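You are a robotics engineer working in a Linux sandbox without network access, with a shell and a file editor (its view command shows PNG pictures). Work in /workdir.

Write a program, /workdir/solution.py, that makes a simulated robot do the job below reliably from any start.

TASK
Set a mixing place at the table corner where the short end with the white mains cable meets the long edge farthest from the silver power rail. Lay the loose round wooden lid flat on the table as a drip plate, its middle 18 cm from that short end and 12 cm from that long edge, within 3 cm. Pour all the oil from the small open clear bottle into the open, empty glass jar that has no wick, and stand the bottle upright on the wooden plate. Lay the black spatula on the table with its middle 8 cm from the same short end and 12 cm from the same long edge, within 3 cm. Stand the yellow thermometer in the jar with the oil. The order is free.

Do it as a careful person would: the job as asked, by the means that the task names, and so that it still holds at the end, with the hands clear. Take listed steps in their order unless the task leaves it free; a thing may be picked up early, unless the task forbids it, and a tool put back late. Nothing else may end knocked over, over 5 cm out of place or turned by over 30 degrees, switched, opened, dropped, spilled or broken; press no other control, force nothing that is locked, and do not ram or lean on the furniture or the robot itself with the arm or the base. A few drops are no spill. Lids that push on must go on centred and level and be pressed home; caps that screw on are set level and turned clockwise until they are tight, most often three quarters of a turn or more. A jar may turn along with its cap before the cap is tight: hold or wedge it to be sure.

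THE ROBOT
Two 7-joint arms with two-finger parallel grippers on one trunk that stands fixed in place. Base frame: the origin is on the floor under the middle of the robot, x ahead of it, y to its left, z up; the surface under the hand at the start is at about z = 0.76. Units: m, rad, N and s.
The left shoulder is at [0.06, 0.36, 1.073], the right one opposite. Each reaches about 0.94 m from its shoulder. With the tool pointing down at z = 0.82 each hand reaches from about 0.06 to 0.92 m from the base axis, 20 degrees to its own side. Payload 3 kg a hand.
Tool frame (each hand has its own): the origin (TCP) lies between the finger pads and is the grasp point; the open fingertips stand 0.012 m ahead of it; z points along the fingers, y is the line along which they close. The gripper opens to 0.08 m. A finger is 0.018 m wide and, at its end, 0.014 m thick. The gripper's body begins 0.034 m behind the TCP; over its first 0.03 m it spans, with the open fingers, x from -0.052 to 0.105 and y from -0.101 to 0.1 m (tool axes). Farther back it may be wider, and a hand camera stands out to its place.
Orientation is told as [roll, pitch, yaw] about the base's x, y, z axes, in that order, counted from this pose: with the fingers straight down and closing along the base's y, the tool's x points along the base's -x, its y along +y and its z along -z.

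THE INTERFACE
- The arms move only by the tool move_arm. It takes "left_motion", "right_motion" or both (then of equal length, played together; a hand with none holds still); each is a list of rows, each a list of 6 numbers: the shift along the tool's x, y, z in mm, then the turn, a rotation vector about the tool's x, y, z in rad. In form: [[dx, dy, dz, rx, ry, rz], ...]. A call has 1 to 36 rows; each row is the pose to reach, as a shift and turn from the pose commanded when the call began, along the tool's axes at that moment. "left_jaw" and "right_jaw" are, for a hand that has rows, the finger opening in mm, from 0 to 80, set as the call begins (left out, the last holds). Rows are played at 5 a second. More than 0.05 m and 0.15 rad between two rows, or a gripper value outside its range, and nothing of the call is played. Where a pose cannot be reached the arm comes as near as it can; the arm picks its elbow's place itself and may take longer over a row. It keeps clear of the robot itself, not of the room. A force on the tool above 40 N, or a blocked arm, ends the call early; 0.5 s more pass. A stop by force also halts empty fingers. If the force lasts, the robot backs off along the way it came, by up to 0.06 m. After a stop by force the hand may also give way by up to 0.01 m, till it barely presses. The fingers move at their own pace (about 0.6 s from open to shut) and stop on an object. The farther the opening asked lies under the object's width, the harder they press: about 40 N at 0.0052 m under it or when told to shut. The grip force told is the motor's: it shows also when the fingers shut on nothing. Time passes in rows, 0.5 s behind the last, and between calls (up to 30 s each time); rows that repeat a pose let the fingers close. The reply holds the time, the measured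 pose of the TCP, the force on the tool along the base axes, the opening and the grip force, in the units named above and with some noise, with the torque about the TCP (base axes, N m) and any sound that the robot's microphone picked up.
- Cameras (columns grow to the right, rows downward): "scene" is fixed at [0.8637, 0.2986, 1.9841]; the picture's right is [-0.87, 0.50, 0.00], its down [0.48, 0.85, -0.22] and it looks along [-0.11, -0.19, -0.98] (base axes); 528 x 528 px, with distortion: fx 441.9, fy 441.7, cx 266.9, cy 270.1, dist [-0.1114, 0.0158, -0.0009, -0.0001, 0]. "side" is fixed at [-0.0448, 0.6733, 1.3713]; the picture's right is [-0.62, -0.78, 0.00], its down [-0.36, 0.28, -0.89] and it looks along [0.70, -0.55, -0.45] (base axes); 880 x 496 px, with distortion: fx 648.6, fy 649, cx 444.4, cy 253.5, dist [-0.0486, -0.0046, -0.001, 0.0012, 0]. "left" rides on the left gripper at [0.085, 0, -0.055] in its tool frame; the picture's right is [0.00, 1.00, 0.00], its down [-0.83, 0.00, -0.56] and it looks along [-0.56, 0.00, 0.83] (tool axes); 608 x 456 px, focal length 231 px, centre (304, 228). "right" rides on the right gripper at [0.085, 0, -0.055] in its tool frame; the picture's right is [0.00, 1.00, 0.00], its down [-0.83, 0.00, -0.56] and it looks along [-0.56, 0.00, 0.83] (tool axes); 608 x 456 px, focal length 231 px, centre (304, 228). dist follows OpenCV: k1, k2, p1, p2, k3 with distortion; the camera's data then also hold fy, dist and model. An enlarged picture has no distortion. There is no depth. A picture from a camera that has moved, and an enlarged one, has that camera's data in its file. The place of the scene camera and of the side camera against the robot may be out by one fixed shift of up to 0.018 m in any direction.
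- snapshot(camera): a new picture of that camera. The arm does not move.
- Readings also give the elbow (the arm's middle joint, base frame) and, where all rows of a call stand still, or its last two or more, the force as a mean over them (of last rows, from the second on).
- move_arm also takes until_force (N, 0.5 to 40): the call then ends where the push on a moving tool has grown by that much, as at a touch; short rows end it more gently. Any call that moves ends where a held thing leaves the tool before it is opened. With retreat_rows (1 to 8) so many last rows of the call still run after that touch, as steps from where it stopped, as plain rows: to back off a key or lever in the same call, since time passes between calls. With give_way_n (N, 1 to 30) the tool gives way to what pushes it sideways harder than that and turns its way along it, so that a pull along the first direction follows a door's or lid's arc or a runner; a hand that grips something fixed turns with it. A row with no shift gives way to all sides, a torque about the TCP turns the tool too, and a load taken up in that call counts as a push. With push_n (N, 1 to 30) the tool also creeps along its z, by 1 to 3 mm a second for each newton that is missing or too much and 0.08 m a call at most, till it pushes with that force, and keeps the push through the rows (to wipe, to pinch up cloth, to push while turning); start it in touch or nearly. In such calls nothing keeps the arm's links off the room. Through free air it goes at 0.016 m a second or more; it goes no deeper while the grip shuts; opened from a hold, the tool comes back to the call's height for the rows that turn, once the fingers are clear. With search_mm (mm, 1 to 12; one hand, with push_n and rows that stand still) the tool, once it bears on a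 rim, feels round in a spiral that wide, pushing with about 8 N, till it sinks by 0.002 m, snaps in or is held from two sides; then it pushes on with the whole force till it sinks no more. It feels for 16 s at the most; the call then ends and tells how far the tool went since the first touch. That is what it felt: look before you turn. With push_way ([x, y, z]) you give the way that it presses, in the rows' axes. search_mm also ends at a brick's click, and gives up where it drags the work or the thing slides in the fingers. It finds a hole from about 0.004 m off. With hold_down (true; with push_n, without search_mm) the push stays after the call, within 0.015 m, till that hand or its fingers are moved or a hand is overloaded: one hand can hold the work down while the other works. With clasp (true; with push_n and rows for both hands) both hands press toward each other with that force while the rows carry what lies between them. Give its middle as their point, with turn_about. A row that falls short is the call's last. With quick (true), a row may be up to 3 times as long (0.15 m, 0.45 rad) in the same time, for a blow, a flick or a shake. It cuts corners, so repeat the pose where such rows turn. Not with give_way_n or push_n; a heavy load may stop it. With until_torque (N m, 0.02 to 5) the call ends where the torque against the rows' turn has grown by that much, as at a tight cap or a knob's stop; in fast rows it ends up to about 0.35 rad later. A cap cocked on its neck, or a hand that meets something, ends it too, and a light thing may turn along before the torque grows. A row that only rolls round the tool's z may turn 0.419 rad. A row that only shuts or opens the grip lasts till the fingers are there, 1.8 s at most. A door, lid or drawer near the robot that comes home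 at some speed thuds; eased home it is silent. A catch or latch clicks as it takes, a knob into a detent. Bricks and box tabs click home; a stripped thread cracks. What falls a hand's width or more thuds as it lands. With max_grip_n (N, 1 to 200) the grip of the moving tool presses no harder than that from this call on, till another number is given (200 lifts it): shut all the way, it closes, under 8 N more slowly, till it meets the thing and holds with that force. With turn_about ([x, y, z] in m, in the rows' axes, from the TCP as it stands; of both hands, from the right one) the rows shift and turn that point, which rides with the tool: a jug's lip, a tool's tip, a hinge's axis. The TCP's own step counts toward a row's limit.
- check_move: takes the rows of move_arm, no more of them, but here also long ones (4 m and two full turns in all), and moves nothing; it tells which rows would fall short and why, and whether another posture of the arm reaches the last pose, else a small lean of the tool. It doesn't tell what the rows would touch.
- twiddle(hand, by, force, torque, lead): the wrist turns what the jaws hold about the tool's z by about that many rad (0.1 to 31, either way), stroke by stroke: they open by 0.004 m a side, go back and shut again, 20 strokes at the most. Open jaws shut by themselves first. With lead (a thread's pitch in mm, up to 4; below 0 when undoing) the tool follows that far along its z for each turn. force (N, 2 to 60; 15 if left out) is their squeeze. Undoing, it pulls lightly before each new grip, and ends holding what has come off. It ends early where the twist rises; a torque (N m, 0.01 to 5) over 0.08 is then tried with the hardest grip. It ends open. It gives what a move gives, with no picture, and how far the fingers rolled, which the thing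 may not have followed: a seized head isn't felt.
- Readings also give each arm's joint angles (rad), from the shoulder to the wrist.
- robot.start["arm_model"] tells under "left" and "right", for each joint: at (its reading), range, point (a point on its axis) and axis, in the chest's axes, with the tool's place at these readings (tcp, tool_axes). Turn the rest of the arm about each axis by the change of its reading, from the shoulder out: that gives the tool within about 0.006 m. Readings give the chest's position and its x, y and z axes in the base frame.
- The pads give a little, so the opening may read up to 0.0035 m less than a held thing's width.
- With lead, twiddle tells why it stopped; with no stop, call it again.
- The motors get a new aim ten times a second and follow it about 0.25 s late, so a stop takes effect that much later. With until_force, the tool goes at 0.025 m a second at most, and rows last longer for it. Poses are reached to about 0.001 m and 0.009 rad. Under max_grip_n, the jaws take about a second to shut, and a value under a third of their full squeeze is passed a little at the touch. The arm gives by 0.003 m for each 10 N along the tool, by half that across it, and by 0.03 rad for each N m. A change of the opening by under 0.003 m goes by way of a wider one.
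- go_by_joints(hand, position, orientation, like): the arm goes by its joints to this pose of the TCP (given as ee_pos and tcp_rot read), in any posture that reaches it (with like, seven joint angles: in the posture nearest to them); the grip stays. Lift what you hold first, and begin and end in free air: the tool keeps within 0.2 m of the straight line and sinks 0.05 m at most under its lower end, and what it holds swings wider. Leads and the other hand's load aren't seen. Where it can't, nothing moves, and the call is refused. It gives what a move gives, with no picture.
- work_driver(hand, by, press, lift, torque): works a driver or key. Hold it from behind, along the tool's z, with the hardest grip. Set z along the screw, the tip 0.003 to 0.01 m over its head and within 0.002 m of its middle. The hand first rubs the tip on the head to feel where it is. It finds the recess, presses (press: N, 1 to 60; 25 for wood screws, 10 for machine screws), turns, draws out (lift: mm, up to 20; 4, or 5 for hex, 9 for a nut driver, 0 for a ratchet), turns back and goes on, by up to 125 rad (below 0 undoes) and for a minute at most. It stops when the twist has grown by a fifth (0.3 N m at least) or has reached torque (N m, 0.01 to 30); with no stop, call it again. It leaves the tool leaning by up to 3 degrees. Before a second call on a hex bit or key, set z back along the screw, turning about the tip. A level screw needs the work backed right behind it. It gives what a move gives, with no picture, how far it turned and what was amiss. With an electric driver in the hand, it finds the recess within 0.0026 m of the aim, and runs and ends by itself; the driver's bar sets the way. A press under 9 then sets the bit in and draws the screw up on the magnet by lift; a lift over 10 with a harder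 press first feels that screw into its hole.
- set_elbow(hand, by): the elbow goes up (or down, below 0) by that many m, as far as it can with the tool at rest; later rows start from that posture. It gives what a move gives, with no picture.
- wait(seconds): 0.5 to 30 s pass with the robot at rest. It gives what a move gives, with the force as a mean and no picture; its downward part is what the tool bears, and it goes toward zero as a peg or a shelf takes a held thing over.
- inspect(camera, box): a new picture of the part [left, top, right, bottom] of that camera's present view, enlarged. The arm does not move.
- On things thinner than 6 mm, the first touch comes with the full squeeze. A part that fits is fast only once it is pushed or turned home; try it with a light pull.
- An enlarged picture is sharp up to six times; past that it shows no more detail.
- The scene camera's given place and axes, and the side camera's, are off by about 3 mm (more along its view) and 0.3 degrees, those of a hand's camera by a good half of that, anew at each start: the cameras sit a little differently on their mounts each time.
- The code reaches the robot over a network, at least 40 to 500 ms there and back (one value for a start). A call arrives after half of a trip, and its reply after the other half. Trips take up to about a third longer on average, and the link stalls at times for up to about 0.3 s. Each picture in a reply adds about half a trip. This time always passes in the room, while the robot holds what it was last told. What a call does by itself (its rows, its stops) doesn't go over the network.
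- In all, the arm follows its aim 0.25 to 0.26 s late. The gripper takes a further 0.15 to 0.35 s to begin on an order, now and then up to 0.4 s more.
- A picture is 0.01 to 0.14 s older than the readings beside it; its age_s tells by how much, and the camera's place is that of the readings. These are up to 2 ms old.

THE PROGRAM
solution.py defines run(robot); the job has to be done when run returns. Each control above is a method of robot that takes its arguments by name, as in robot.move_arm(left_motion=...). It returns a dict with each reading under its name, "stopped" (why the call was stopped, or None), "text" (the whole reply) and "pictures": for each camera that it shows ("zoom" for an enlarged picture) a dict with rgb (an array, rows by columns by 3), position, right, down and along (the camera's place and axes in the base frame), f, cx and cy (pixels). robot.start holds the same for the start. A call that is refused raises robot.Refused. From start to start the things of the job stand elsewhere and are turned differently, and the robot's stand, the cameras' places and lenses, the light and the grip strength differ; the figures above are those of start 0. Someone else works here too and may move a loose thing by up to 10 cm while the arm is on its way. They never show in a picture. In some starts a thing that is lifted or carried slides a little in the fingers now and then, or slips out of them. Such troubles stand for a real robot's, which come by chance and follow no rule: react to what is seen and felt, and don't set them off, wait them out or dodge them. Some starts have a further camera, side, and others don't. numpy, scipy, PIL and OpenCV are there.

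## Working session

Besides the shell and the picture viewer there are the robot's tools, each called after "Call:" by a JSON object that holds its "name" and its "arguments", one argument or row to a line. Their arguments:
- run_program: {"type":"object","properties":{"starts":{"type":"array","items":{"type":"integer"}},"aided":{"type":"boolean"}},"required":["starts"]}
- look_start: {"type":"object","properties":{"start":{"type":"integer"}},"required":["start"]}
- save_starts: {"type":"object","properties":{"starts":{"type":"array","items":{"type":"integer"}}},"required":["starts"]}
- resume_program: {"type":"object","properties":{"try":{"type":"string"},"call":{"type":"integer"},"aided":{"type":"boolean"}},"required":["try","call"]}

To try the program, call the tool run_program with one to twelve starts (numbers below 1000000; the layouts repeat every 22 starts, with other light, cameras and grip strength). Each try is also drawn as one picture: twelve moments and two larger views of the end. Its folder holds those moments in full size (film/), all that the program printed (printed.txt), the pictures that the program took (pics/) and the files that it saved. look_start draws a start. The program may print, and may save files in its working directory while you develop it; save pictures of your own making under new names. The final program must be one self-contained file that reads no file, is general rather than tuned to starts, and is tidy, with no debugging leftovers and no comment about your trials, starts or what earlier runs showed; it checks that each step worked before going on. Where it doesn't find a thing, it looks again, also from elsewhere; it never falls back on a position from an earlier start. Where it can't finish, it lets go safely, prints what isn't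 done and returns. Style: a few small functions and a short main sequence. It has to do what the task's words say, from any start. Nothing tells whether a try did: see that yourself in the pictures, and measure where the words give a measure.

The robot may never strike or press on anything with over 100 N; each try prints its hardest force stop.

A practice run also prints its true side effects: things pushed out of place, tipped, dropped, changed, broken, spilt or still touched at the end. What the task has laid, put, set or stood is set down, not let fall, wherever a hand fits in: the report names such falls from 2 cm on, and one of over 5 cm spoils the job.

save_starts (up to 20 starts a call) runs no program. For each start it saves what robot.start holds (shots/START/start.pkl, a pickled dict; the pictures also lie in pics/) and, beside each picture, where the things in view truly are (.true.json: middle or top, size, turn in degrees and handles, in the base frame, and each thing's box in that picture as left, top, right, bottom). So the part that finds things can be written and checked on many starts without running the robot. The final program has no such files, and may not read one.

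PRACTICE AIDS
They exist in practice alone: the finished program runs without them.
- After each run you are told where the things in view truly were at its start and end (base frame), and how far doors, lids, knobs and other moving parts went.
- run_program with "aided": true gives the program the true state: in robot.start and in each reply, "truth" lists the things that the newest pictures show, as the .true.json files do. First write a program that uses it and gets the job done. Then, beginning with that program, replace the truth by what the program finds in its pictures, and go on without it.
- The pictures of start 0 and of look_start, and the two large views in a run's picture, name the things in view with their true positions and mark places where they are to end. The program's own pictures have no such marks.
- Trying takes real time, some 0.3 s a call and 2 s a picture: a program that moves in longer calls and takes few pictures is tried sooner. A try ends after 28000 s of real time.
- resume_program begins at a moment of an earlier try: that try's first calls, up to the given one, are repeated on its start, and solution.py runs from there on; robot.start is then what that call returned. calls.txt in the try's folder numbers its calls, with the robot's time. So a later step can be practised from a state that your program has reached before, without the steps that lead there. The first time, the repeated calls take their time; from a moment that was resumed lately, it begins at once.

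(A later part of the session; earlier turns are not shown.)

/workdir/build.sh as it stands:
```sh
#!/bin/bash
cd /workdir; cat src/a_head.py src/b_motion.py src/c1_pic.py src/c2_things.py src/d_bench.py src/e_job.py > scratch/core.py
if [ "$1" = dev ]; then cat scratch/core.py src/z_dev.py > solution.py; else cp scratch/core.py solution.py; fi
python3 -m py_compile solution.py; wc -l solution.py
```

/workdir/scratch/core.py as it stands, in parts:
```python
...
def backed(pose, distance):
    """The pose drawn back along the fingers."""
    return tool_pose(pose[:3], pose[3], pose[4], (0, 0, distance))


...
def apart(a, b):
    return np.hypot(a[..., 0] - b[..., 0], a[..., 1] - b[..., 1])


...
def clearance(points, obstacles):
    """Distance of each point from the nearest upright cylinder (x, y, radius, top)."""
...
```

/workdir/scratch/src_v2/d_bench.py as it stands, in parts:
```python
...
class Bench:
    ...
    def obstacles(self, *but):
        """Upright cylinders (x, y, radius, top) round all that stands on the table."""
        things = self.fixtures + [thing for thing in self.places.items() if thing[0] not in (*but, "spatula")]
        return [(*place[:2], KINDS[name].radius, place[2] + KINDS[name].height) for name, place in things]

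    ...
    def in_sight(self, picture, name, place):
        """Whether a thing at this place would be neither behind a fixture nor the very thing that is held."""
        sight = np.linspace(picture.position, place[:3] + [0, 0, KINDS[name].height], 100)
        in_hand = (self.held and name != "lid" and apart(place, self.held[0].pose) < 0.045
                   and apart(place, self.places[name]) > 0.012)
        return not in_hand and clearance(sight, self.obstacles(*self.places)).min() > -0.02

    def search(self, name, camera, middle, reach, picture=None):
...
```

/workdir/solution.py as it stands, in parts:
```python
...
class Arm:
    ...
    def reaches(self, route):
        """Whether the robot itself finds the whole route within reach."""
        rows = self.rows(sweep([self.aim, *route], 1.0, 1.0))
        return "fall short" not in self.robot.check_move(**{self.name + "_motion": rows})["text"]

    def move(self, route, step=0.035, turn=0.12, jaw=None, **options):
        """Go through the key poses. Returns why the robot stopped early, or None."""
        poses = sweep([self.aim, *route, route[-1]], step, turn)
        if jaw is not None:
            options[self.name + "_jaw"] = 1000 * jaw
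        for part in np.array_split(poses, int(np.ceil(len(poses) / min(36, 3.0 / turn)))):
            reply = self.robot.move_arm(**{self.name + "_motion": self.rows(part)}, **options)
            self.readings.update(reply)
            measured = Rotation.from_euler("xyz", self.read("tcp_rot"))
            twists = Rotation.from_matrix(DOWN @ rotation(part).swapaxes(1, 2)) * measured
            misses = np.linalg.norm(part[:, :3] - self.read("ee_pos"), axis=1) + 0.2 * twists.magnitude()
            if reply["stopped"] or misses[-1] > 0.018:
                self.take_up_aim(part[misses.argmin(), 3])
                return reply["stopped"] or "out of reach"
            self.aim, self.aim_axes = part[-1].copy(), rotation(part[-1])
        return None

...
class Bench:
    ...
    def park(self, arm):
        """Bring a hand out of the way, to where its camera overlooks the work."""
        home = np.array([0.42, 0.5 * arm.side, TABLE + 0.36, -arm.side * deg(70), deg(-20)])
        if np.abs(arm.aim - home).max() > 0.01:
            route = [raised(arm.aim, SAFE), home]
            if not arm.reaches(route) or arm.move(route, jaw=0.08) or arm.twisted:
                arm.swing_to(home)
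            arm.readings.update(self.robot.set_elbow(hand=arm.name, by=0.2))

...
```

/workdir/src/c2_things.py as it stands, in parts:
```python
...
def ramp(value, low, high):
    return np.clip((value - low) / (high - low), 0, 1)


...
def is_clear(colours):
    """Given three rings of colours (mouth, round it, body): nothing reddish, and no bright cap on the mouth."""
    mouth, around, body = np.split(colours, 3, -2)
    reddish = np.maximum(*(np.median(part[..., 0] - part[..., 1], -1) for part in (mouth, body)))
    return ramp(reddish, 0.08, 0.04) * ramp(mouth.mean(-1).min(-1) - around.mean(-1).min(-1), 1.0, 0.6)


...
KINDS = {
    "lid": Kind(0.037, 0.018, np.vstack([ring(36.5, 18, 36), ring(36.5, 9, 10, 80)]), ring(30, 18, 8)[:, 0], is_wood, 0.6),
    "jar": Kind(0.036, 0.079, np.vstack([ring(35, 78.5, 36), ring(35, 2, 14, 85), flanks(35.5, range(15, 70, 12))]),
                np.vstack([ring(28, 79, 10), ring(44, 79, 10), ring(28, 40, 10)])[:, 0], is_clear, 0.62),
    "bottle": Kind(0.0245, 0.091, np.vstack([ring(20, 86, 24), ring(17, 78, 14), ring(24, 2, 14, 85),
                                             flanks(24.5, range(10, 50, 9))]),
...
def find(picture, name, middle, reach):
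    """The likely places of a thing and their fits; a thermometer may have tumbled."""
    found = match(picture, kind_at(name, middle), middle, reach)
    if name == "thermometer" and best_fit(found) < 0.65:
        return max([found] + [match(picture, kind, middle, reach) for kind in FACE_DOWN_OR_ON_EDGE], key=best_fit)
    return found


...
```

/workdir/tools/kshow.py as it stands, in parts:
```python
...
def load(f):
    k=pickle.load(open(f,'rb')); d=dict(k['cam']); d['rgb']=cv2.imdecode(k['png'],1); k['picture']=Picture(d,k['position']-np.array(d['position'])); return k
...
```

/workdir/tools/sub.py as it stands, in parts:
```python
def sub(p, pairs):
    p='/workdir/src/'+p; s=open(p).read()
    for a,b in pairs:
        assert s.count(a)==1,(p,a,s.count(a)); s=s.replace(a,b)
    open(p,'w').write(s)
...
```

View /workdir/view/a.png

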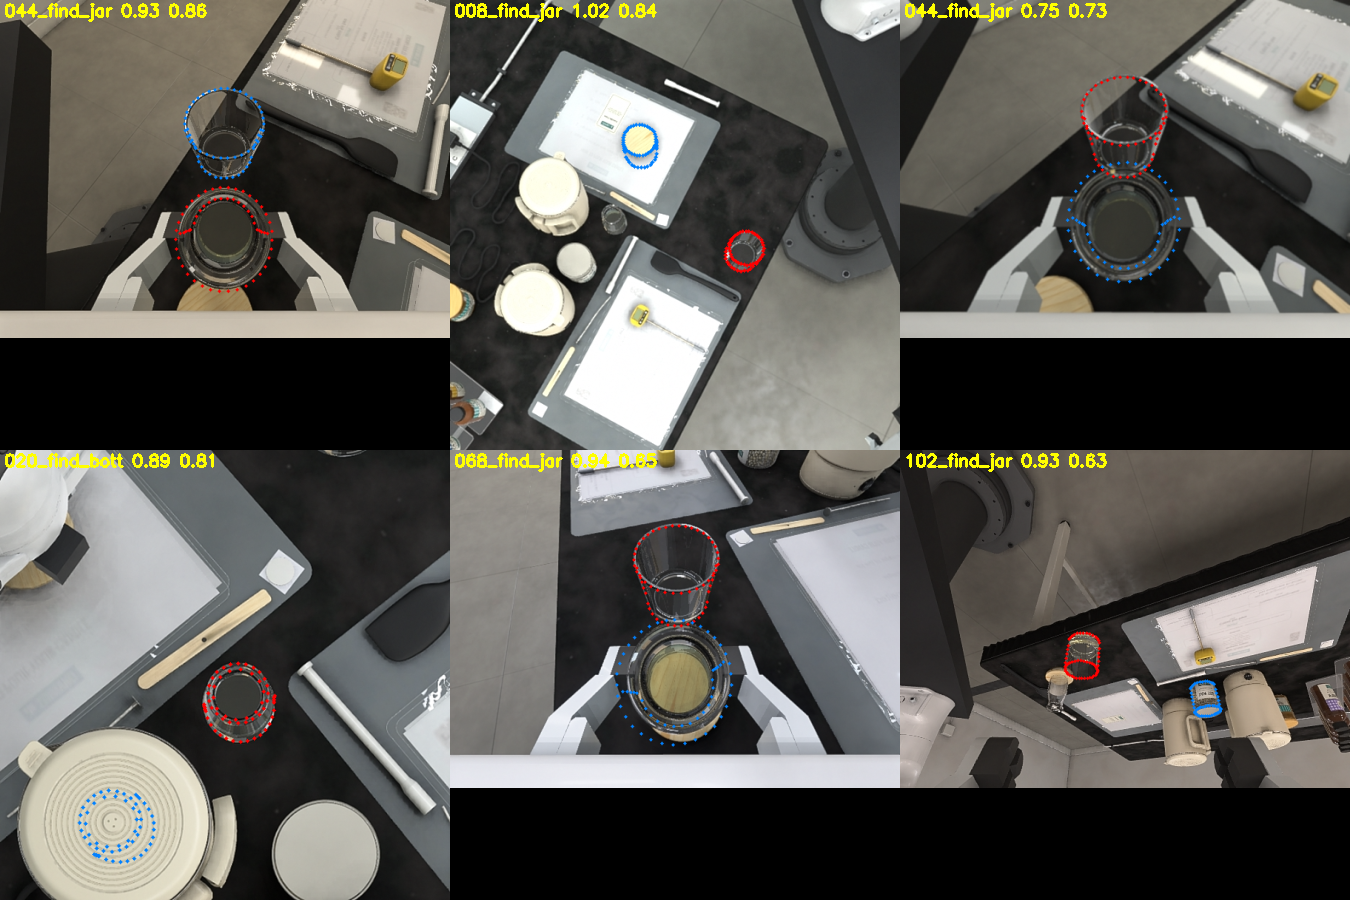

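```bash
cd /workdir; python3 - <<'E'
import sys; sys.path.insert(0,'tools')
from sub import sub
sub('c2_things.py',[('''nothing reddish, and no bright cap on the mouth."""
    mouth, around, body = np.split(colours, 3, -2)
    reddish = np.maximum(*(np.median(part[..., 0] - part[..., 1], -1) for part in (mouth, body)))
    return ramp(reddish, 0.08, 0.04) * ramp(mouth.mean(-1).min(-1) - around.mean(-1).min(-1), 1.0, 0.6)
''','''nothing red or yellow, and no bright cap on the mouth."""
    mouth, around, body = np.split(colours, 3, -2)
    tint = np.maximum(*(np.median(-np.diff(part), -2) for part in (mouth, body)))
    brighter = mouth.mean(-1).min(-1) - around.mean(-1).min(-1)
    return ramp(tint[..., 0], 0.08, 0.04) * ramp(tint[..., 1], 0.2, 0.11) * ramp(brighter, 1.0, 0.6)
''')])
sub('d_bench.py',[('''        """Whether a thing at this place would be neither behind a fixture nor the very thing that is held."""
        sight = np.linspace(picture.position, place[:3] + [0, 0, KINDS[name].height], 100)
        in_hand = (self.held and name != "lid" and apart(place, self.held[0].pose) < 0.045
                   and apart(place, self.places[name]) > 0.012)
        return not in_hand and clearance(sight, self.obstacles(*self.places)).min() > -0.02
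''','''        """Whether a thing at this place would be neither behind a fixture or a wrist nor the very thing that is held."""
        sight = np.linspace(picture.position, place[:3] + [0, 0, KINDS[name].height], 100)
        wrists = np.array([backed(arm.pose, distance)[:3] for arm in self.arms for distance in (0.15, 0.2, 0.25, 0.3)])
        in_hand = (self.held and name != "lid" and apart(place, self.held[0].pose) < 0.045
                   and apart(place, self.places[name]) > 0.012)
        return (not in_hand and np.linalg.norm(sight[:, None] - wrists, axis=2).min() > 0.04
                and clearance(sight, self.obstacles(*self.places)).min() > -0.02)
''')])
E
./build.sh dev; python3 - <<'E'
import sys; sys.path.insert(0,'/workdir/tools')
from kshow import *
for f,pose in (('036_start222/k_044_find_jar',[0.6777,0.1273,0.7768,-0.779,0]),('036_start225/k_047_find_jar',[0.6244,0.1561,0.7769,-0.792,0])):
    k=load(f'/workdir/runs/{f}.pkl'); P=k['picture']
    for pl,fit in find(P,'jar',k['middle'],k['reach'])[:2]:
        sight=np.linspace(P.position,pl[:3]+[0,0,.079],100)
        print(f,round(fit,2),[round(np.linalg.norm(sight-backed(np.array(pose),d)[:3],axis=1).min(),3) for d in (.15,.2,.25,.3,.35)])
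for f in ('036_start225/k_008_find_jar','036_start225/k_008_find_bott','036_start225/k_011_find_bott'):
    k=load(f'/workdir/runs/{f}.pkl'); print(f,[(np.round(p[:2],3).tolist(),round(float(x),2)) for p,x in find(k['picture'],k['name'],k['middle'],k['reach'])[:3]])
E
python3 tools/yellow.py | grep -A4 true
```

```text
1309 solution.py
036_start222/k_044_find_jar 0.62 [np.float64(0.051), np.float64(0.035), np.float64(0.018), np.float64(0.003), np.float64(0.017)]
036_start222/k_044_find_jar 0.42 [np.float64(0.031), np.float64(0.015), np.float64(0.006), np.float64(0.018), np.float64(0.033)]
036_start225/k_047_find_jar 0.6 [np.float64(0.036), np.float64(0.025), np.float64(0.015), np.float64(0.004), np.float64(0.007)]
036_start225/k_047_find_jar 0.41 [np.float64(0.022), np.float64(0.014), np.float64(0.009), np.float64(0.013), np.float64(0.021)]
036_start225/k_008_find_jar [([0.503, 0.147], 1.02), ([0.851, 0.062], 0.49), ([0.738, 0.011], 0.47)]
036_start225/k_008_find_bott [([0.747, -0.001], 0.68), ([0.513, 0.157], 0.65), ([0.679, 0.122], 0.41)]
036_start225/k_011_find_bott [([0.744, 0.204], 0.37), ([0.764, 0.211], 0.24)]
jar 373 true G-B percentiles [[-0.04    0.      0.04    0.06  ]
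 [-0.04    0.      0.0428  0.05  ]]
    ('018_start25/k_044_find_jar.pkl', 'jar', 0.93, 0.095, 0.01, 0.01)
    ('036_start222/k_080_find_jar.pkl', 'jar', 0.8, 0.082, 0.01, -0.02)
    ('019_start32/k_072_find_jar.pkl', 'jar', 0.79, 0.081, 0.01, -0.01)
--
bottle 241 true G-B percentiles [[-0.02  0.04  0.06  0.06]
 [-0.01  0.02  0.05  0.06]]
    ('036_start221/k_020_find_bott.pkl', 'bottle', 0.81, 0.121, 0.09, 0.09)
    ('023_start49/k_019_find_bott.pkl', 'bottle', 0.77, 0.096, 0.09, 0.09)
    ('036_start221/k_045_find_bott.pkl', 'bottle', 0.77, 0.117, 0.1, 0.1)
```

```bash
cd /workdir; ./build.sh; cp solution.py scratch/solution_v3.py; grep -nE "open\(|pickle|truth|_say|log\.txt" solution.py; awk 'length>130' solution.py | wc -l; cat tools/measure.py; cat tools/ends.py
```

```text
1233 solution.py
0
import numpy as np
def show(R):
    for s,(top,yaw,lid,sp,bo,jar,th) in R.items():
        a=np.radians(yaw)+np.pi; u=np.array([np.cos(a),np.sin(a)]); v=np.array([u[1],-u[0]]); c=np.array(top)-0.99*u-0.341*v
        f=lambda p:np.array([(p-c)@u,(p-c)@v])*100
        print(s,'lid',f(lid).round(1),'spat',f(sp).round(1),'miss',round(np.linalg.norm(f(lid)-[18,12]),1),round(np.linalg.norm(f(sp)-[8,12]),1),'bottle mm',round(1000*np.hypot(*np.subtract(lid,bo))),'th-jar mm',round(1000*np.hypot(*np.subtract(jar,th))))
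import sys,glob,json,cv2,numpy as np
def fit(f,lab,box,w=300,h=240):
    im=cv2.imread(f); H,W=im.shape[:2]; im=im[int(box[1]*H):int(box[3]*H),int(box[0]*W):int(box[2]*W)]
    s=max(w/im.shape[1],h/im.shape[0])+1e-3; im=cv2.resize(im,None,fx=s,fy=s,interpolation=cv2.INTER_CUBIC)
    y,x=(im.shape[0]-h)//2,(im.shape[1]-w)//2; im=im[y:y+h,x:x+w].copy(); cv2.putText(im,lab,(4,16),0,0.5,(0,255,255),1); return im
cols=[]
for d in sorted(glob.glob('/workdir/runs/'+sys.argv[1]+'*')):
    Z=[(f,json.load(open(f[:-4]+'.json'))) for f in sorted(glob.glob(d+'/pics/*_zoom.png'))]
    low=[(f,j) for f,j in Z if 0.9<j['position'][2]<1.01 and -0.96<j['along'][2]<-0.8]
    k=max(i for i,(f,j) in enumerate(low) if j['f']>450 and j['position'][2]<0.965)
    end=[f for f,j in Z if 1.05<j['position'][2]<1.3 and j['position'][1]>0.3][-1]
    cols.append(np.vstack([fit(low[k+1][0],d[-3:]+' after pour',(.2,.2,.8,.85)),fit(end,d[-3:]+' end',(0,0,1,1))]))
while len(cols)%5: cols.append(cols[0]*0)
cv2.imwrite('/workdir/view/a.png',np.vstack([np.hstack(cols[i:i+5]) for i in range(0,len(cols),5)]))
```

Call:
{"name": "run_program", "arguments": {
  "starts": [300,301,302,303,304,305,306,307,308,309,310]
}}

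```text
start 300: the program ran to its end; ended at 455 s after 277 calls; force stops 0; side effects: jar/cap on the floor; picture: runs/037_start300/film.png
truly, at the start (base frame, m): wooden lid middle [0.608, -0.198, 0.771], turned -135.0 degrees; class table top [1.132, 0.381, 0.76], turned -135.0 degrees; oil bottle middle [0.711, -0.031, 0.805], turned -43.0 degrees; candle jar middle [0.468, 0.11, 0.8], turned -82.0 degrees; spatula middle [0.568, 0.149, 0.765], turned -45.0 degrees; thermometer middle [0.666, 0.225, 0.775], turned -135.0 degrees; jar top [0.468, 0.11, 0.77], turned -82.0 degrees; bottle stand middle [1.234, 0.156, 0.78], turned -135.0 degrees; melter lid middle [0.804, -0.1, 0.938], turned -127.0 degrees; wick tube middle [0.461, -0.279, 0.766], turned -132.0 degrees; care card middle [0.646, -0.283, 0.762], turned -43.0 degrees; laminated menu middle [0.651, -0.229, 0.761], turned -43.0 degrees; laminated guide middle [0.654, -0.231, 0.762], turned -44.0 degrees; work mat middle [0.663, -0.23, 0.76], turned -43.0 degrees; probe cap middle [0.614, 0.277, 0.766], turned -135.0 degrees; melter handle middle [0.813, -0.031, 0.875], turned to 0.0 degrees (shut 0.0, open 132.0)
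truly, at the end (base frame, m): wooden lid middle [0.224, -0.226, 0.008], turned 6.0 degrees; class table top [1.132, 0.381, 0.76], turned -135.0 degrees; oil bottle middle [0.733, -0.038, 0.805], turned -16.0 degrees; candle jar middle [0.468, 0.11, 0.8], turned -82.0 degrees; spatula middle [0.339, -0.1, 0.764], turned 138.0 degrees; thermometer middle [0.448, 0.111, 0.843], turned 92.0 degrees; jar top [0.468, 0.11, 0.77], turned -82.0 degrees; bottle stand middle [1.234, 0.156, 0.78], turned -135.0 degrees; wick tube middle [0.461, -0.279, 0.766], turned -132.0 degrees; power button middle [0.418, 0.122, 0.896], slid to -0.0 (shut 0.0, open 0.001)
truly, parts that move: melter handle turns from 0 (shut) to 132 (open) degrees: 0 at the start, 0 to 0 on the way, 0 at the end; melter heat switch turns from 0 (shut) to 14 (open) degrees: -0 at the start, -0 to -0 on the way, -0 at the end; power button slides from 0 (shut) to 1 (open) mm: -0 at the start, -0 to -0 on the way, -0 at the end; unit button slides from 0 (shut) to 1 (open) mm: -0 at the start, -0 to -0 on the way, -0 at the end; melter handle turns from 0 (shut) to 132 (open) degrees: 0 at the start, 0 to 0 on the way, 0 at the end; melter handle turns from 0 (shut) to 132 (open) degrees: 0 at the start, 0 to 0 on the way, 0 at the end; melter handle turns from 0 (shut) to 132 (open) degrees: 0 at the start, 0 to 0 on the way, 0 at the end
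The bottle has to wait: the lid does not stay where it is seen.
Not done: lid, bottle.

start 301: the program ran to its end; ended at 272 s after 144 calls; force stops 0; side effects: none; picture: runs/037_start301/film.png
truly, at the start (base frame, m): wooden lid middle [0.608, -0.198, 0.771], turned -135.0 degrees; class table top [1.132, 0.382, 0.76], turned -135.0 degrees; oil bottle middle [0.711, -0.031, 0.805], turned -43.0 degrees; candle jar middle [0.467, 0.103, 0.8], turned -180.0 degrees; spatula middle [0.587, 0.154, 0.765], turned -45.0 degrees; thermometer middle [0.666, 0.225, 0.775], turned -135.0 degrees; jar top [0.467, 0.103, 0.77], turned -180.0 degrees; bottle stand middle [1.131, 0.197, 0.78], turned 131.0 degrees; melter lid middle [0.889, 0.115, 0.938], turned 124.0 degrees; melter lid middle [0.804, -0.1, 0.938], turned -127.0 degrees
truly, at the end (base frame, m): wooden lid middle [0.402, -0.04, 0.768], turned -142.0 degrees; class table top [1.132, 0.382, 0.76], turned -135.0 degrees; oil bottle middle [0.398, -0.046, 0.822], turned 11.0 degrees; candle jar middle [0.468, 0.103, 0.8], turned -180.0 degrees; spatula middle [0.334, -0.111, 0.764], turned -48.0 degrees; thermometer middle [0.449, 0.096, 0.843], turned 101.0 degrees; jar top [0.468, 0.103, 0.77], turned -180.0 degrees; bottle stand middle [1.131, 0.197, 0.78], turned 131.0 degrees; wick tube middle [0.461, -0.279, 0.766], turned -132.0 degrees
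truly, parts that move: melter handle turns from 0 (shut) to 132 (open) degrees: 0 at the start, 0 to 0 on the way, 0 at the end; melter heat switch turns from 0 (shut) to 14 (open) degrees: -0 at the start, -0 to -0 on the way, -0 at the end; power button slides from 0 (shut) to 1 (open) mm: -0 at the start, -0 to -0 on the way, -0 at the end; unit button slides from 0 (shut) to 1 (open) mm: -0 at the start, -0 to -0 on the way, -0 at the end; melter handle turns from 0 (shut) to 132 (open) degrees: 0 at the start, 0 to 0 on the way, 0 at the end; melter handle turns from 0 (shut) to 132 (open) degrees: 0 at the start, 0 to 0 on the way, 0 at the end; melter handle turns from 0 (shut) to 132 (open) degrees: 0 at the start, 0 to 0 on the way, 0 at the end
The mixing place is set.

start 302: the program ran to its end; ended at 324 s after 142 calls; force stops 0; side effects: none; picture: runs/037_start302/film.png
truly, at the start (base frame, m): wooden lid middle [0.643, -0.163, 0.771], turned -135.0 degrees; class table top [1.167, 0.417, 0.76], turned -135.0 degrees; oil bottle middle [0.746, 0.004, 0.805], turned -43.0 degrees; candle jar middle [0.518, 0.146, 0.8], turned 67.0 degrees; spatula middle [0.628, 0.178, 0.765], turned -45.0 degrees; thermometer middle [0.701, 0.26, 0.775], turned -135.0 degrees; jar top [0.518, 0.146, 0.77], turned 67.0 degrees; bottle stand middle [1.302, 0.249, 0.78], turned -45.0 degrees; melter lid middle [0.839, -0.065, 0.938], turned -127.0 degrees
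truly, at the end (base frame, m): wooden lid middle [0.442, -0.002, 0.768], turned -140.0 degrees; class table top [1.167, 0.417, 0.76], turned -135.0 degrees; oil bottle middle [0.441, -0.001, 0.822], turned 16.0 degrees; candle jar middle [0.518, 0.146, 0.8], turned 68.0 degrees; spatula middle [0.373, -0.07, 0.764], turned -48.0 degrees; thermometer middle [0.505, 0.13, 0.843], turned 139.0 degrees; jar top [0.518, 0.146, 0.77], turned 68.0 degrees; bottle stand middle [1.302, 0.249, 0.78], turned -45.0 degrees; wick tube middle [0.496, -0.243, 0.766], turned -132.0 degrees
truly, parts that move: melter handle turns from 0 (shut) to 132 (open) degrees: 0 at the start, 0 to 0 on the way, 0 at the end; melter heat switch turns from 0 (shut) to 14 (open) degrees: -0 at the start, -0 to -0 on the way, -0 at the end; power button slides from 0 (shut) to 1 (open) mm: -0 at the start, -0 to -0 on the way, -0 at the end; unit button slides from 0 (shut) to 1 (open) mm: -0 at the start, -0 to -0 on the way, -0 at the end; melter handle turns from 0 (shut) to 132 (open) degrees: 0 at the start, 0 to 0 on the way, 0 at the end; melter handle turns from 0 (shut) to 132 (open) degrees: 0 at the start, 0 to 0 on the way, 0 at the end; melter handle turns from 0 (shut) to 132 (open) degrees: 0 at the start, 0 to 0 on the way, 0 at the end
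The mixing place is set.

start 303: the program ran to its end; ended at 257 s after 142 calls; force stops 0; side effects: none; picture: runs/037_start303/film.png
truly, at the start (base frame, m): wooden lid middle [0.679, -0.127, 0.771], turned -135.0 degrees; class table top [1.202, 0.452, 0.76], turned -135.0 degrees; oil bottle middle [0.606, 0.071, 0.805], turned 176.0 degrees; candle jar middle [0.531, 0.216, 0.8], turned 47.0 degrees; spatula middle [0.673, 0.201, 0.765], turned -45.0 degrees; thermometer middle [0.737, 0.295, 0.775], turned -135.0 degrees; jar top [0.531, 0.216, 0.77], turned 47.0 degrees; bottle stand middle [1.282, 0.292, 0.78], turned -40.0 degrees; melter lid middle [0.875, -0.03, 0.938], turned -127.0 degrees; wick tube middle [0.531, -0.208, 0.766], turned -132.0 degrees
truly, at the end (base frame, m): wooden lid middle [0.473, 0.035, 0.768], turned -142.0 degrees; class table top [1.202, 0.452, 0.76], turned -135.0 degrees; oil bottle middle [0.473, 0.035, 0.822], turned 167.0 degrees; candle jar middle [0.532, 0.217, 0.8], turned 48.0 degrees; spatula middle [0.402, -0.036, 0.764], turned -47.0 degrees; thermometer middle [0.522, 0.199, 0.843], turned 146.0 degrees; jar top [0.532, 0.217, 0.77], turned 48.0 degrees; bottle stand middle [1.282, 0.292, 0.78], turned -40.0 degrees; probe cap middle [0.546, 0.233, 0.781], turned 146.0 degrees
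truly, parts that move: melter heat switch turns from 0 (shut) to 14 (open) degrees: -0 at the start, -0 to -0 on the way, -0 at the end; melter handle turns from 0 (shut) to 132 (open) degrees: 0 at the start, 0 to 0 on the way, 0 at the end; power button slides from 0 (shut) to 1 (open) mm: -0 at the start, -0 to -0 on the way, -0 at the end; unit button slides from 0 (shut) to 1 (open) mm: -0 at the start, -0 to -0 on the way, -0 at the end; melter handle turns from 0 (shut) to 132 (open) degrees: 0 at the start, 0 to 0 on the way, 0 at the end; melter handle turns from 0 (shut) to 132 (open) degrees: 0 at the start, 0 to 0 on the way, 0 at the end
The mixing place is set.

start 304: the program ran to its end; ended at 279 s after 145 calls; force stops 0; side effects: none; picture: runs/037_start304/film.png
truly, at the start (base frame, m): wooden lid middle [0.643, -0.163, 0.771], turned -135.0 degrees; class table top [1.167, 0.417, 0.76], turned -135.0 degrees; oil bottle middle [0.746, 0.004, 0.805], turned -43.0 degrees; candle jar middle [0.501, 0.108, 0.8], turned 74.0 degrees; spatula middle [0.605, 0.188, 0.765], turned -45.0 degrees; thermometer middle [0.701, 0.26, 0.775], turned -135.0 degrees; jar top [0.501, 0.108, 0.77], turned 74.0 degrees; bottle stand middle [1.269, 0.192, 0.78], turned -135.0 degrees; melter lid middle [0.839, -0.065, 0.938], turned -127.0 degrees; probe cap middle [0.649, 0.312, 0.766], turned -135.0 degrees; wick tube middle [0.496, -0.243, 0.766], turned -132.0 degrees; care card middle [0.681, -0.248, 0.762], turned -43.0 degrees; laminated menu middle [0.686, -0.194, 0.761], turned -43.0 degrees; laminated guide middle [0.689, -0.195, 0.762], turned -44.0 degrees
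truly, at the end (base frame, m): wooden lid middle [0.441, -0.003, 0.768], turned -140.0 degrees; class table top [1.167, 0.417, 0.76], turned -135.0 degrees; oil bottle middle [0.443, -0.001, 0.822], turned 1.0 degrees; candle jar middle [0.501, 0.108, 0.8], turned 74.0 degrees; spatula middle [0.366, -0.071, 0.764], turned -47.0 degrees; thermometer middle [0.495, 0.087, 0.843], turned 166.0 degrees; jar top [0.501, 0.108, 0.77], turned 74.0 degrees; bottle stand middle [1.269, 0.192, 0.78], turned -135.0 degrees; wick tube middle [0.496, -0.243, 0.766], turned -132.0 degrees
truly, parts that move: melter handle turns from 0 (shut) to 132 (open) degrees: 0 at the start, 0 to 0 on the way, 0 at the end; melter heat switch turns from 0 (shut) to 14 (open) degrees: -0 at the start, -0 to -0 on the way, -0 at the end; power button slides from 0 (shut) to 1 (open) mm: -0 at the start, -0 to -0 on the way, -0 at the end; unit button slides from 0 (shut) to 1 (open) mm: -0 at the start, -0 to -0 on the way, -0 at the end; melter handle turns from 0 (shut) to 132 (open) degrees: 0 at the start, 0 to 0 on the way, 0 at the end; melter handle turns from 0 (shut) to 132 (open) degrees: 0 at the start, 0 to 0 on the way, 0 at the end; melter handle turns from 0 (shut) to 132 (open) degrees: 0 at the start, 0 to 0 on the way, 0 at the end
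The mixing place is set.

start 305: the program ran to its end; ended at 297 s after 147 calls; force stops 0; side effects: none; picture: runs/037_start305/film.png
truly, at the start (base frame, m): wooden lid middle [0.82, -0.11, 0.771], turned -90.0 degrees; class table top [0.781, 0.67, 0.76], turned -90.0 degrees; oil bottle middle [0.775, 0.08, 0.805], turned 2.0 degrees; candle jar middle [0.508, 0.006, 0.8], turned -157.0 degrees; spatula middle [0.573, 0.129, 0.765], turned 0.0 degrees; thermometer middle [0.562, 0.23, 0.775], turned -90.0 degrees; jar top [0.508, 0.006, 0.77], turned -157.0 degrees; bottle stand middle [0.909, 0.622, 0.78], turned -2.0 degrees; melter lid middle [0.798, 0.31, 0.938], turned 169.0 degrees; screw lid middle [0.795, 0.198, 0.84], turned -107.0 degrees; melter handle middle [0.851, 0.264, 0.875], turned to 0.0 degrees (shut 0.0, open 132.0); melter lid middle [0.89, 0.097, 0.938], turned -82.0 degrees; melter handle middle [0.846, 0.153, 0.875], turned to 0.0 degrees (shut 0.0, open 132.0); laminated menu middle [0.585, 0.302, 0.762], turned -89.0 degrees; laminated guide middle [0.581, 0.301, 0.761], turned -89.0 degrees; probe cap middle [0.488, 0.23, 0.766], turned -90.0 degrees
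truly, at the end (base frame, m): wooden lid middle [0.566, -0.136, 0.768], turned -55.0 degrees; class table top [0.781, 0.67, 0.76], turned -90.0 degrees; oil bottle middle [0.567, -0.139, 0.822], turned 35.0 degrees; candle jar middle [0.508, 0.006, 0.8], turned -157.0 degrees; spatula middle [0.569, -0.236, 0.764], turned -2.0 degrees; thermometer middle [0.496, -0.011, 0.843], turned 141.0 degrees; jar top [0.508, 0.006, 0.77], turned -157.0 degrees; bottle stand middle [0.909, 0.622, 0.78], turned -2.0 degrees; laminated guide middle [0.581, 0.3, 0.761], turned -89.0 degrees; laminated menu middle [0.585, 0.302, 0.762], turned -89.0 degrees; work mat middle [0.6, 0.299, 0.76], turned -90.0 degrees
truly, parts that move: melter handle turns from 0 (shut) to 132 (open) degrees: 0 at the start, 0 to 0 on the way, 0 at the end; melter handle turns from 0 (shut) to 132 (open) degrees: 0 at the start, 0 to 0 on the way, 0 at the end; melter heat switch turns from 0 (shut) to 14 (open) degrees: -0 at the start, -0 to -0 on the way, -0 at the end; melter handle turns from 0 (shut) to 132 (open) degrees: 0 at the start, 0 to 0 on the way, 0 at the end; power button slides from 0 (shut) to 1 (open) mm: -0 at the start, -0 to -0 on the way, -0 at the end; unit button slides from 0 (shut) to 1 (open) mm: -0 at the start, -0 to -0 on the way, -0 at the end; melter handle turns from 0 (shut) to 132 (open) degrees: 0 at the start, 0 to 0 on the way, 0 at the end
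The mixing place is set.

start 306: the program ran to its end; ended at 260 s after 141 calls; force stops 0; side effects: none; picture: runs/037_start306/film.png
truly, at the start (base frame, m): wooden lid middle [0.679, -0.127, 0.771], turned -135.0 degrees; class table top [1.202, 0.452, 0.76], turned -135.0 degrees; oil bottle middle [0.556, 0.06, 0.805], turned -33.0 degrees; candle jar middle [0.511, 0.146, 0.8], turned 107.0 degrees; spatula middle [0.672, 0.201, 0.765], turned -45.0 degrees; thermometer middle [0.737, 0.296, 0.775], turned -135.0 degrees; jar top [0.511, 0.146, 0.77], turned 107.0 degrees; bottle stand middle [1.304, 0.227, 0.78], turned -135.0 degrees; wick tube middle [0.531, -0.208, 0.766], turned -132.0 degrees
truly, at the end (base frame, m): wooden lid middle [0.467, 0.033, 0.768], turned -142.0 degrees; class table top [1.202, 0.452, 0.76], turned -135.0 degrees; oil bottle middle [0.467, 0.035, 0.822], turned -40.0 degrees; candle jar middle [0.511, 0.146, 0.8], turned 107.0 degrees; spatula middle [0.399, -0.037, 0.764], turned -47.0 degrees; thermometer middle [0.509, 0.126, 0.843], turned 170.0 degrees; jar top [0.511, 0.146, 0.77], turned 107.0 degrees; bottle stand middle [1.304, 0.227, 0.78], turned -135.0 degrees
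truly, parts that move: melter heat switch turns from 0 (shut) to 14 (open) degrees: -0 at the start, -0 to -0 on the way, -0 at the end; melter handle turns from 0 (shut) to 132 (open) degrees: 0 at the start, 0 to 0 on the way, 0 at the end; power button slides from 0 (shut) to 1 (open) mm: -0 at the start, -0 to -0 on the way, -0 at the end; unit button slides from 0 (shut) to 1 (open) mm: -0 at the start, -0 to -0 on the way, -0 at the end; melter handle turns from 0 (shut) to 132 (open) degrees: 0 at the start, 0 to 0 on the way, 0 at the end; melter handle turns from 0 (shut) to 132 (open) degrees: 0 at the start, 0 to 0 on the way, 0 at the end
The mixing place is set.

start 307: the program ran to its end; ended at 311 s after 142 calls; force stops 0; side effects: none; picture: runs/037_start307/film.png
truly, at the start (base frame, m): wooden lid middle [0.643, -0.163, 0.771], turned -135.0 degrees; class table top [1.167, 0.417, 0.76], turned -135.0 degrees; oil bottle middle [0.746, 0.004, 0.805], turned -43.0 degrees; candle jar middle [0.503, 0.156, 0.8], turned -23.0 degrees; spatula middle [0.606, 0.187, 0.765], turned -45.0 degrees; thermometer middle [0.701, 0.26, 0.775], turned -135.0 degrees; jar top [0.503, 0.156, 0.77], turned -23.0 degrees; bottle stand middle [1.269, 0.192, 0.78], turned -135.0 degrees; melter lid middle [0.839, -0.065, 0.938], turned -127.0 degrees; care card middle [0.681, -0.248, 0.762], turned -43.0 degrees; laminated guide middle [0.689, -0.195, 0.762], turned -44.0 degrees; laminated menu middle [0.686, -0.194, 0.761], turned -43.0 degrees; work mat middle [0.698, -0.194, 0.76], turned -43.0 degrees; wick tube middle [0.496, -0.243, 0.766], turned -132.0 degrees; melter heat switch middle [0.812, -0.101, 0.784], turned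 to -0.0 degrees (shut 0.0, open 14.0); melter handle middle [0.848, 0.005, 0.875], turned to 0.0 degrees (shut 0.0, open 132.0)
truly, at the end (base frame, m): wooden lid middle [0.441, -0.001, 0.768], turned -140.0 degrees; class table top [1.167, 0.417, 0.76], turned -135.0 degrees; oil bottle middle [0.441, -0.003, 0.822], turned 16.0 degrees; candle jar middle [0.503, 0.156, 0.8], turned -23.0 degrees; spatula middle [0.371, -0.071, 0.764], turned -49.0 degrees; thermometer middle [0.485, 0.146, 0.843], turned 109.0 degrees; jar top [0.503, 0.156, 0.77], turned -23.0 degrees; bottle stand middle [1.269, 0.192, 0.78], turned -135.0 degrees; wick tube middle [0.496, -0.243, 0.766], turned -132.0 degrees
truly, parts that move: melter heat switch turns from 0 (shut) to 14 (open) degrees: -0 at the start, -0 to -0 on the way, -0 at the end; melter handle turns from 0 (shut) to 132 (open) degrees: 0 at the start, 0 to 0 on the way, 0 at the end; power button slides from 0 (shut) to 1 (open) mm: -0 at the start, -0 to -0 on the way, -0 at the end; unit button slides from 0 (shut) to 1 (open) mm: -0 at the start, -0 to -0 on the way, -0 at the end; melter handle turns from 0 (shut) to 132 (open) degrees: 0 at the start, 0 to 0 on the way, 0 at the end; melter handle turns from 0 (shut) to 132 (open) degrees: 0 at the start, 0 to 0 on the way, 0 at the end; melter handle turns from 0 (shut) to 132 (open) degrees: 0 at the start, 0 to 0 on the way, 0 at the end
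The mixing place is set.

start 308: the program ran to its end; ended at 272 s after 145 calls; force stops 0; side effects: none; picture: runs/037_start308/film.png
truly, at the start (base frame, m): wooden lid middle [0.643, -0.163, 0.771], turned -135.0 degrees; class table top [1.167, 0.417, 0.76], turned -135.0 degrees; oil bottle middle [0.746, 0.004, 0.805], turned -43.0 degrees; candle jar middle [0.47, 0.146, 0.8], turned 145.0 degrees; spatula middle [0.62, 0.166, 0.765], turned -45.0 degrees; thermometer middle [0.701, 0.26, 0.775], turned -135.0 degrees; jar top [0.47, 0.146, 0.77], turned 145.0 degrees; bottle stand middle [1.203, 0.217, 0.78], turned 147.0 degrees; melter lid middle [0.839, -0.065, 0.938], turned -127.0 degrees; wick tube middle [0.496, -0.243, 0.766], turned -132.0 degrees; laminated menu middle [0.686, -0.194, 0.761], turned -43.0 degrees; laminated guide middle [0.689, -0.195, 0.762], turned -44.0 degrees; care card middle [0.681, -0.248, 0.762], turned -43.0 degrees; work mat middle [0.698, -0.194, 0.76], turned -43.0 degrees; wick holder middle [0.7, -0.027, 0.762], turned -48.0 degrees; melter handle middle [0.848, 0.005, 0.875], turned to 0.0 degrees (shut 0.0, open 132.0)
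truly, at the end (base frame, m): wooden lid middle [0.441, -0.002, 0.768], turned -141.0 degrees; class table top [1.167, 0.417, 0.76], turned -135.0 degrees; oil bottle middle [0.441, -0.006, 0.822], turned 22.0 degrees; candle jar middle [0.47, 0.146, 0.8], turned 145.0 degrees; spatula middle [0.369, -0.075, 0.764], turned -47.0 degrees; thermometer middle [0.454, 0.134, 0.843], turned 122.0 degrees; jar top [0.47, 0.146, 0.77], turned 145.0 degrees; bottle stand middle [1.203, 0.217, 0.78], turned 147.0 degrees; wick tube middle [0.496, -0.243, 0.766], turned -132.0 degrees
truly, parts that move: melter handle turns from 0 (shut) to 132 (open) degrees: 0 at the start, 0 to 0 on the way, 0 at the end; melter heat switch turns from 0 (shut) to 14 (open) degrees: -0 at the start, -0 to -0 on the way, -0 at the end; power button slides from 0 (shut) to 1 (open) mm: -0 at the start, -0 to -0 on the way, -0 at the end; unit button slides from 0 (shut) to 1 (open) mm: -0 at the start, -0 to -0 on the way, -0 at the end; melter handle turns from 0 (shut) to 132 (open) degrees: 0 at the start, 0 to 0 on the way, 0 at the end; melter handle turns from 0 (shut) to 132 (open) degrees: 0 at the start, 0 to 0 on the way, 0 at the end; melter handle turns from 0 (shut) to 132 (open) degrees: 0 at the start, 0 to 0 on the way, 0 at the end
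The mixing place is set.

start 309: the program ran to its end; ended at 288 s after 143 calls; force stops 0; side effects: none; picture: runs/037_start309/film.png
truly, at the start (base frame, m): wooden lid middle [0.714, -0.162, 0.771], turned -135.0 degrees; class table top [1.238, 0.417, 0.76], turned -135.0 degrees; oil bottle middle [0.817, 0.004, 0.805], turned -43.0 degrees; candle jar middle [0.592, 0.053, 0.8], turned -36.0 degrees; spatula middle [0.691, 0.172, 0.765], turned -45.0 degrees; thermometer middle [0.772, 0.26, 0.775], turned -135.0 degrees; jar top [0.592, 0.053, 0.77], turned -36.0 degrees; bottle stand middle [1.34, 0.192, 0.78], turned -135.0 degrees; wick tube middle [0.567, -0.243, 0.766], turned -132.0 degrees
truly, at the end (base frame, m): wooden lid middle [0.513, -0.001, 0.768], turned -128.0 degrees; class table top [1.238, 0.417, 0.76], turned -135.0 degrees; oil bottle middle [0.515, 0.002, 0.822], turned 4.0 degrees; candle jar middle [0.592, 0.053, 0.8], turned -36.0 degrees; spatula middle [0.437, -0.068, 0.764], turned -47.0 degrees; thermometer middle [0.59, 0.033, 0.843], turned 173.0 degrees; jar top [0.592, 0.053, 0.77], turned -36.0 degrees; bottle stand middle [1.34, 0.192, 0.78], turned -135.0 degrees
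truly, parts that move: melter handle turns from 0 (shut) to 132 (open) degrees: 0 at the start, 0 to 0 on the way, 0 at the end; melter heat switch turns from 0 (shut) to 14 (open) degrees: -0 at the start, -0 to -0 on the way, -0 at the end; power button slides from 0 (shut) to 1 (open) mm: -0 at the start, -0 to -0 on the way, -0 at the end; unit button slides from 0 (shut) to 1 (open) mm: -0 at the start, -0 to -0 on the way, -0 at the end; melter handle turns from 0 (shut) to 132 (open) degrees: 0 at the start, 0 to 0 on the way, 0 at the end; melter handle turns from 0 (shut) to 132 (open) degrees: 0 at the start, 0 to 0 on the way, 0 at the end; melter handle turns from 0 (shut) to 132 (open) degrees: 0 at the start, 0 to 0 on the way, 0 at the end
The mixing place is set.

start 310: the program ran to its end; ended at 295 s after 144 calls; force stops 0; side effects: none; picture: runs/037_start310/film.png
truly, at the start (base frame, m): wooden lid middle [0.679, -0.198, 0.771], turned -135.0 degrees; class table top [1.202, 0.382, 0.76], turned -135.0 degrees; oil bottle middle [0.781, -0.031, 0.805], turned -43.0 degrees; candle jar middle [0.539, 0.132, 0.8], turned 63.0 degrees; spatula middle [0.671, 0.139, 0.765], turned -45.0 degrees; thermometer middle [0.737, 0.225, 0.775], turned -135.0 degrees; jar top [0.539, 0.132, 0.77], turned 63.0 degrees; bottle stand middle [1.273, 0.161, 0.78], turned 134.0 degrees; wick tube middle [0.531, -0.279, 0.766], turned -132.0 degrees; probe cap middle [0.685, 0.277, 0.766], turned -135.0 degrees; melter lid middle [0.875, -0.1, 0.938], turned -127.0 degrees
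truly, at the end (base frame, m): wooden lid middle [0.48, -0.038, 0.768], turned -142.0 degrees; class table top [1.202, 0.382, 0.76], turned -135.0 degrees; oil bottle middle [0.477, -0.038, 0.822], turned 17.0 degrees; candle jar middle [0.542, 0.133, 0.8], turned 64.0 degrees; spatula middle [0.407, -0.111, 0.764], turned -47.0 degrees; thermometer middle [0.523, 0.124, 0.843], turned 109.0 degrees; jar top [0.542, 0.133, 0.77], turned 64.0 degrees; bottle stand middle [1.273, 0.161, 0.78], turned 134.0 degrees; wick tube middle [0.531, -0.279, 0.766], turned -132.0 degrees
truly, parts that move: melter heat switch turns from 0 (shut) to 14 (open) degrees: -0 at the start, -0 to -0 on the way, -0 at the end; melter handle turns from 0 (shut) to 132 (open) degrees: 0 at the start, 0 to 0 on the way, 0 at the end; power button slides from 0 (shut) to 1 (open) mm: -0 at the start, -0 to -0 on the way, -0 at the end; unit button slides from 0 (shut) to 1 (open) mm: -0 at the start, -0 to -0 on the way, -0 at the end; melter handle turns from 0 (shut) to 132 (open) degrees: 0 at the start, 0 to 0 on the way, 0 at the end; melter handle turns from 0 (shut) to 132 (open) degrees: 0 at the start, 0 to 0 on the way, 0 at the end; melter handle turns from 0 (shut) to 132 (open) degrees: 0 at the start, 0 to 0 on the way, 0 at the end
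The mixing place is set.
```

```bash
cd /workdir; cmp solution.py scratch/solution_v3.py && echo same; tr '\n' ';' < runs/037_start300/calls.txt | sed 's/move_arm/M/g; s/inspect/I/g; s/check_move/C/g; s/set_elbow/E/g; s/ s / /g' | cut -c1-3200; ls runs/037_start300/film
```

```text
same
1 0.7 C;2 3.9 M;3 5.2 E;4 5.3 C;5 8.7 M;6 9.9 E;7 10.1 snapshot;8 10.4 I;9 12.8 I;10 13.1 I;11 13.3 I;12 22.3 C;13 23.3 M;14 26.5 M;15 26.6 I;16 29.2 M;17 29.3 I;18 31.5 M;19 31.6 I;20 35.0 M;21 37.5 M;22 37.6 I;23 38.0 I;24 38.7 C;25 43.4 M;26 44.4 M;27 48.6 M;28 51.0 M;29 53.4 M;30 53.5 I;31 57.3 M;32 57.4 I;33 57.7 C;34 61.5 M;35 62.8 E;36 62.9 I;37 65.2 C;38 66.8 M;39 70.3 M;40 70.4 I;41 73.6 M;42 73.7 I;43 76.1 M;44 76.2 I;45 79.8 M;46 82.2 M;47 82.3 I;48 82.7 I;49 83.0 I;50 83.5 C;51 90.8 M;52 91.8 M;53 95.6 M;54 98.2 M;55 100.5 M;56 100.6 I;57 104.5 M;58 104.6 I;59 105.1 C;60 110.5 M;61 111.7 E;62 111.8 I;63 120.3 C;64 121.5 M;65 126.7 M;66 126.8 I;67 129.3 M;68 129.6 I;69 131.8 M;70 131.9 I;71 135.6 M;72 138.3 M;73 138.4 I;74 138.7 I;75 139.6 C;76 145.4 M;77 151.2 M;78 151.3 I;79 152.0 I;80 153.1 C;81 154.8 M;82 154.9 I;83 158.4 M;84 158.5 I;85 164.5 M;86 168.7 M;87 179.3 wait;88 185.9 M;89 186.0 I;90 186.8 I;91 186.9 I;92 187.3 I;93 187.9 C;94 191.5 M;95 191.7 I;96 192.4 I;97 192.7 I;98 193.0 I;99 193.6 C;100 196.4 M;101 196.6 I;102 197.3 I;103 198.2 C;104 201.0 M;105 201.1 I;106 202.0 I;107 202.5 C;108 202.7 C;109 202.8 C;110 202.9 C;111 203.0 C;112 209.4 M;113 209.6 I;114 210.4 I;115 210.7 I;116 211.0 I;117 211.6 C;118 214.4 M;119 214.5 I;120 215.3 I;121 215.6 I;122 215.8 I;123 216.4 C;124 224.1 M;125 231.5 M;126 231.6 I;127 233.3 M;128 234.5 M;129 236.9 M;130 239.3 M;131 239.5 I;132 242.5 M;133 242.6 I;134 242.9 C;135 248.7 M;136 249.7 E;137 249.8 I;138 250.2 I;139 250.8 I;140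 251.1 I;141 251.4 C;142 255.3 M;143 255.4 I;144 255.8 C;145 259.8 M;146 261.0 E;147 261.1 C;148 261.2 C;149 264.0 M;150 264.1 I;151 264.5 C;152 267.5 M;153 268.4 E;154 268.5 C;155 271.7 M;156 271.8 I;157 272.2 C;158 275.4 M;159 276.3 E;160 276.5 I;161 277.1 I;162 281.6 I;163 281.8 I;164 282.0 I;165 284.4 C;166 286.0 M;167 290.8 M;168 291.0 I;169 294.2 M;170 294.4 I;171 296.6 M;172 296.7 I;173 300.3 M;174 302.7 M;175 302.8 I;176 303.2 I;177 303.9 C;178 308.1 M;179 309.1 M;180 312.9 M;181 315.4 M;182 317.8 M;183 317.9 I;184 321.9 M;185 322.0 I;186 322.5 C;187 328.6 M;188 329.5 E;189 329.6 I;190 330.0 I;191 330.4 I;192 330.7 I;193 331.1 C;194 334.9 M;195 335.1 I;196 335.4 C;197 339.4 M;198 340.4 E;199 340.5 C;200 340.6 C;201 343.4 M;202 343.5 I;203 343.9 C;204 347.1 M;205 348.0 E;206 348.1 C;207 351.3 M;208 351.4 I;209 351.8 C;210 355.2 M;211 356.5 E;212 357.0 I;213 357.2 I;214 357.4 I;215 359.9 C;216 361.1 M;217 364.7 M;218 364.8 I;219 367.7 M;220 367.8 I;221 370.1 M;222 370.2 I;223 373.6 M;224 376.1 M;225 376.2 I;226 376.6 I;227 376.9 I;228 377.3 I;229 377.9 C;230 382.7 M;231 387.1 M;232 387.2 I;233 388.4 I;234 388.8 I;235 389.4 C;236 391.1 M;237 394.6 M;238 397.8 M;239 402.9 M;240 404.8 M;241 407.2 M;242 409.6 M;243 411.8 M;244 411.9 C;245 416.8 M;246 417.8 M;247 424.4 go_by_joints;248 426.6 E;249 426.8 I;250 427.2 I;251 427.6 I;252 427.9 I;253 428.3 I;254 428.5 C;255 432.3 M;256 432.4 I;257 432.8 I;258 433.1 C;259 437.1 M;260 438.0 E;261 438.1 C;262 438.2 C;263 441.1 M;264 441.2 I;265 441.6 C;266 444.6 M;267 445.5 E;268 445.7 C;269 448.8 M;270 448.9 I;271 449.3 I;272 449.6 C;273 452.8 M;274 453.7 E;275 454.2 I;276 454.4 I;277 454.6 I;
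00_0s.png
01_29s.png
02_49s.png
03_76s.png
04_98s.png
05_127s.png
06_153s.png
07_202s.png
08_249s.png
09_313s.png
10_368s.png
11_455s.png
```

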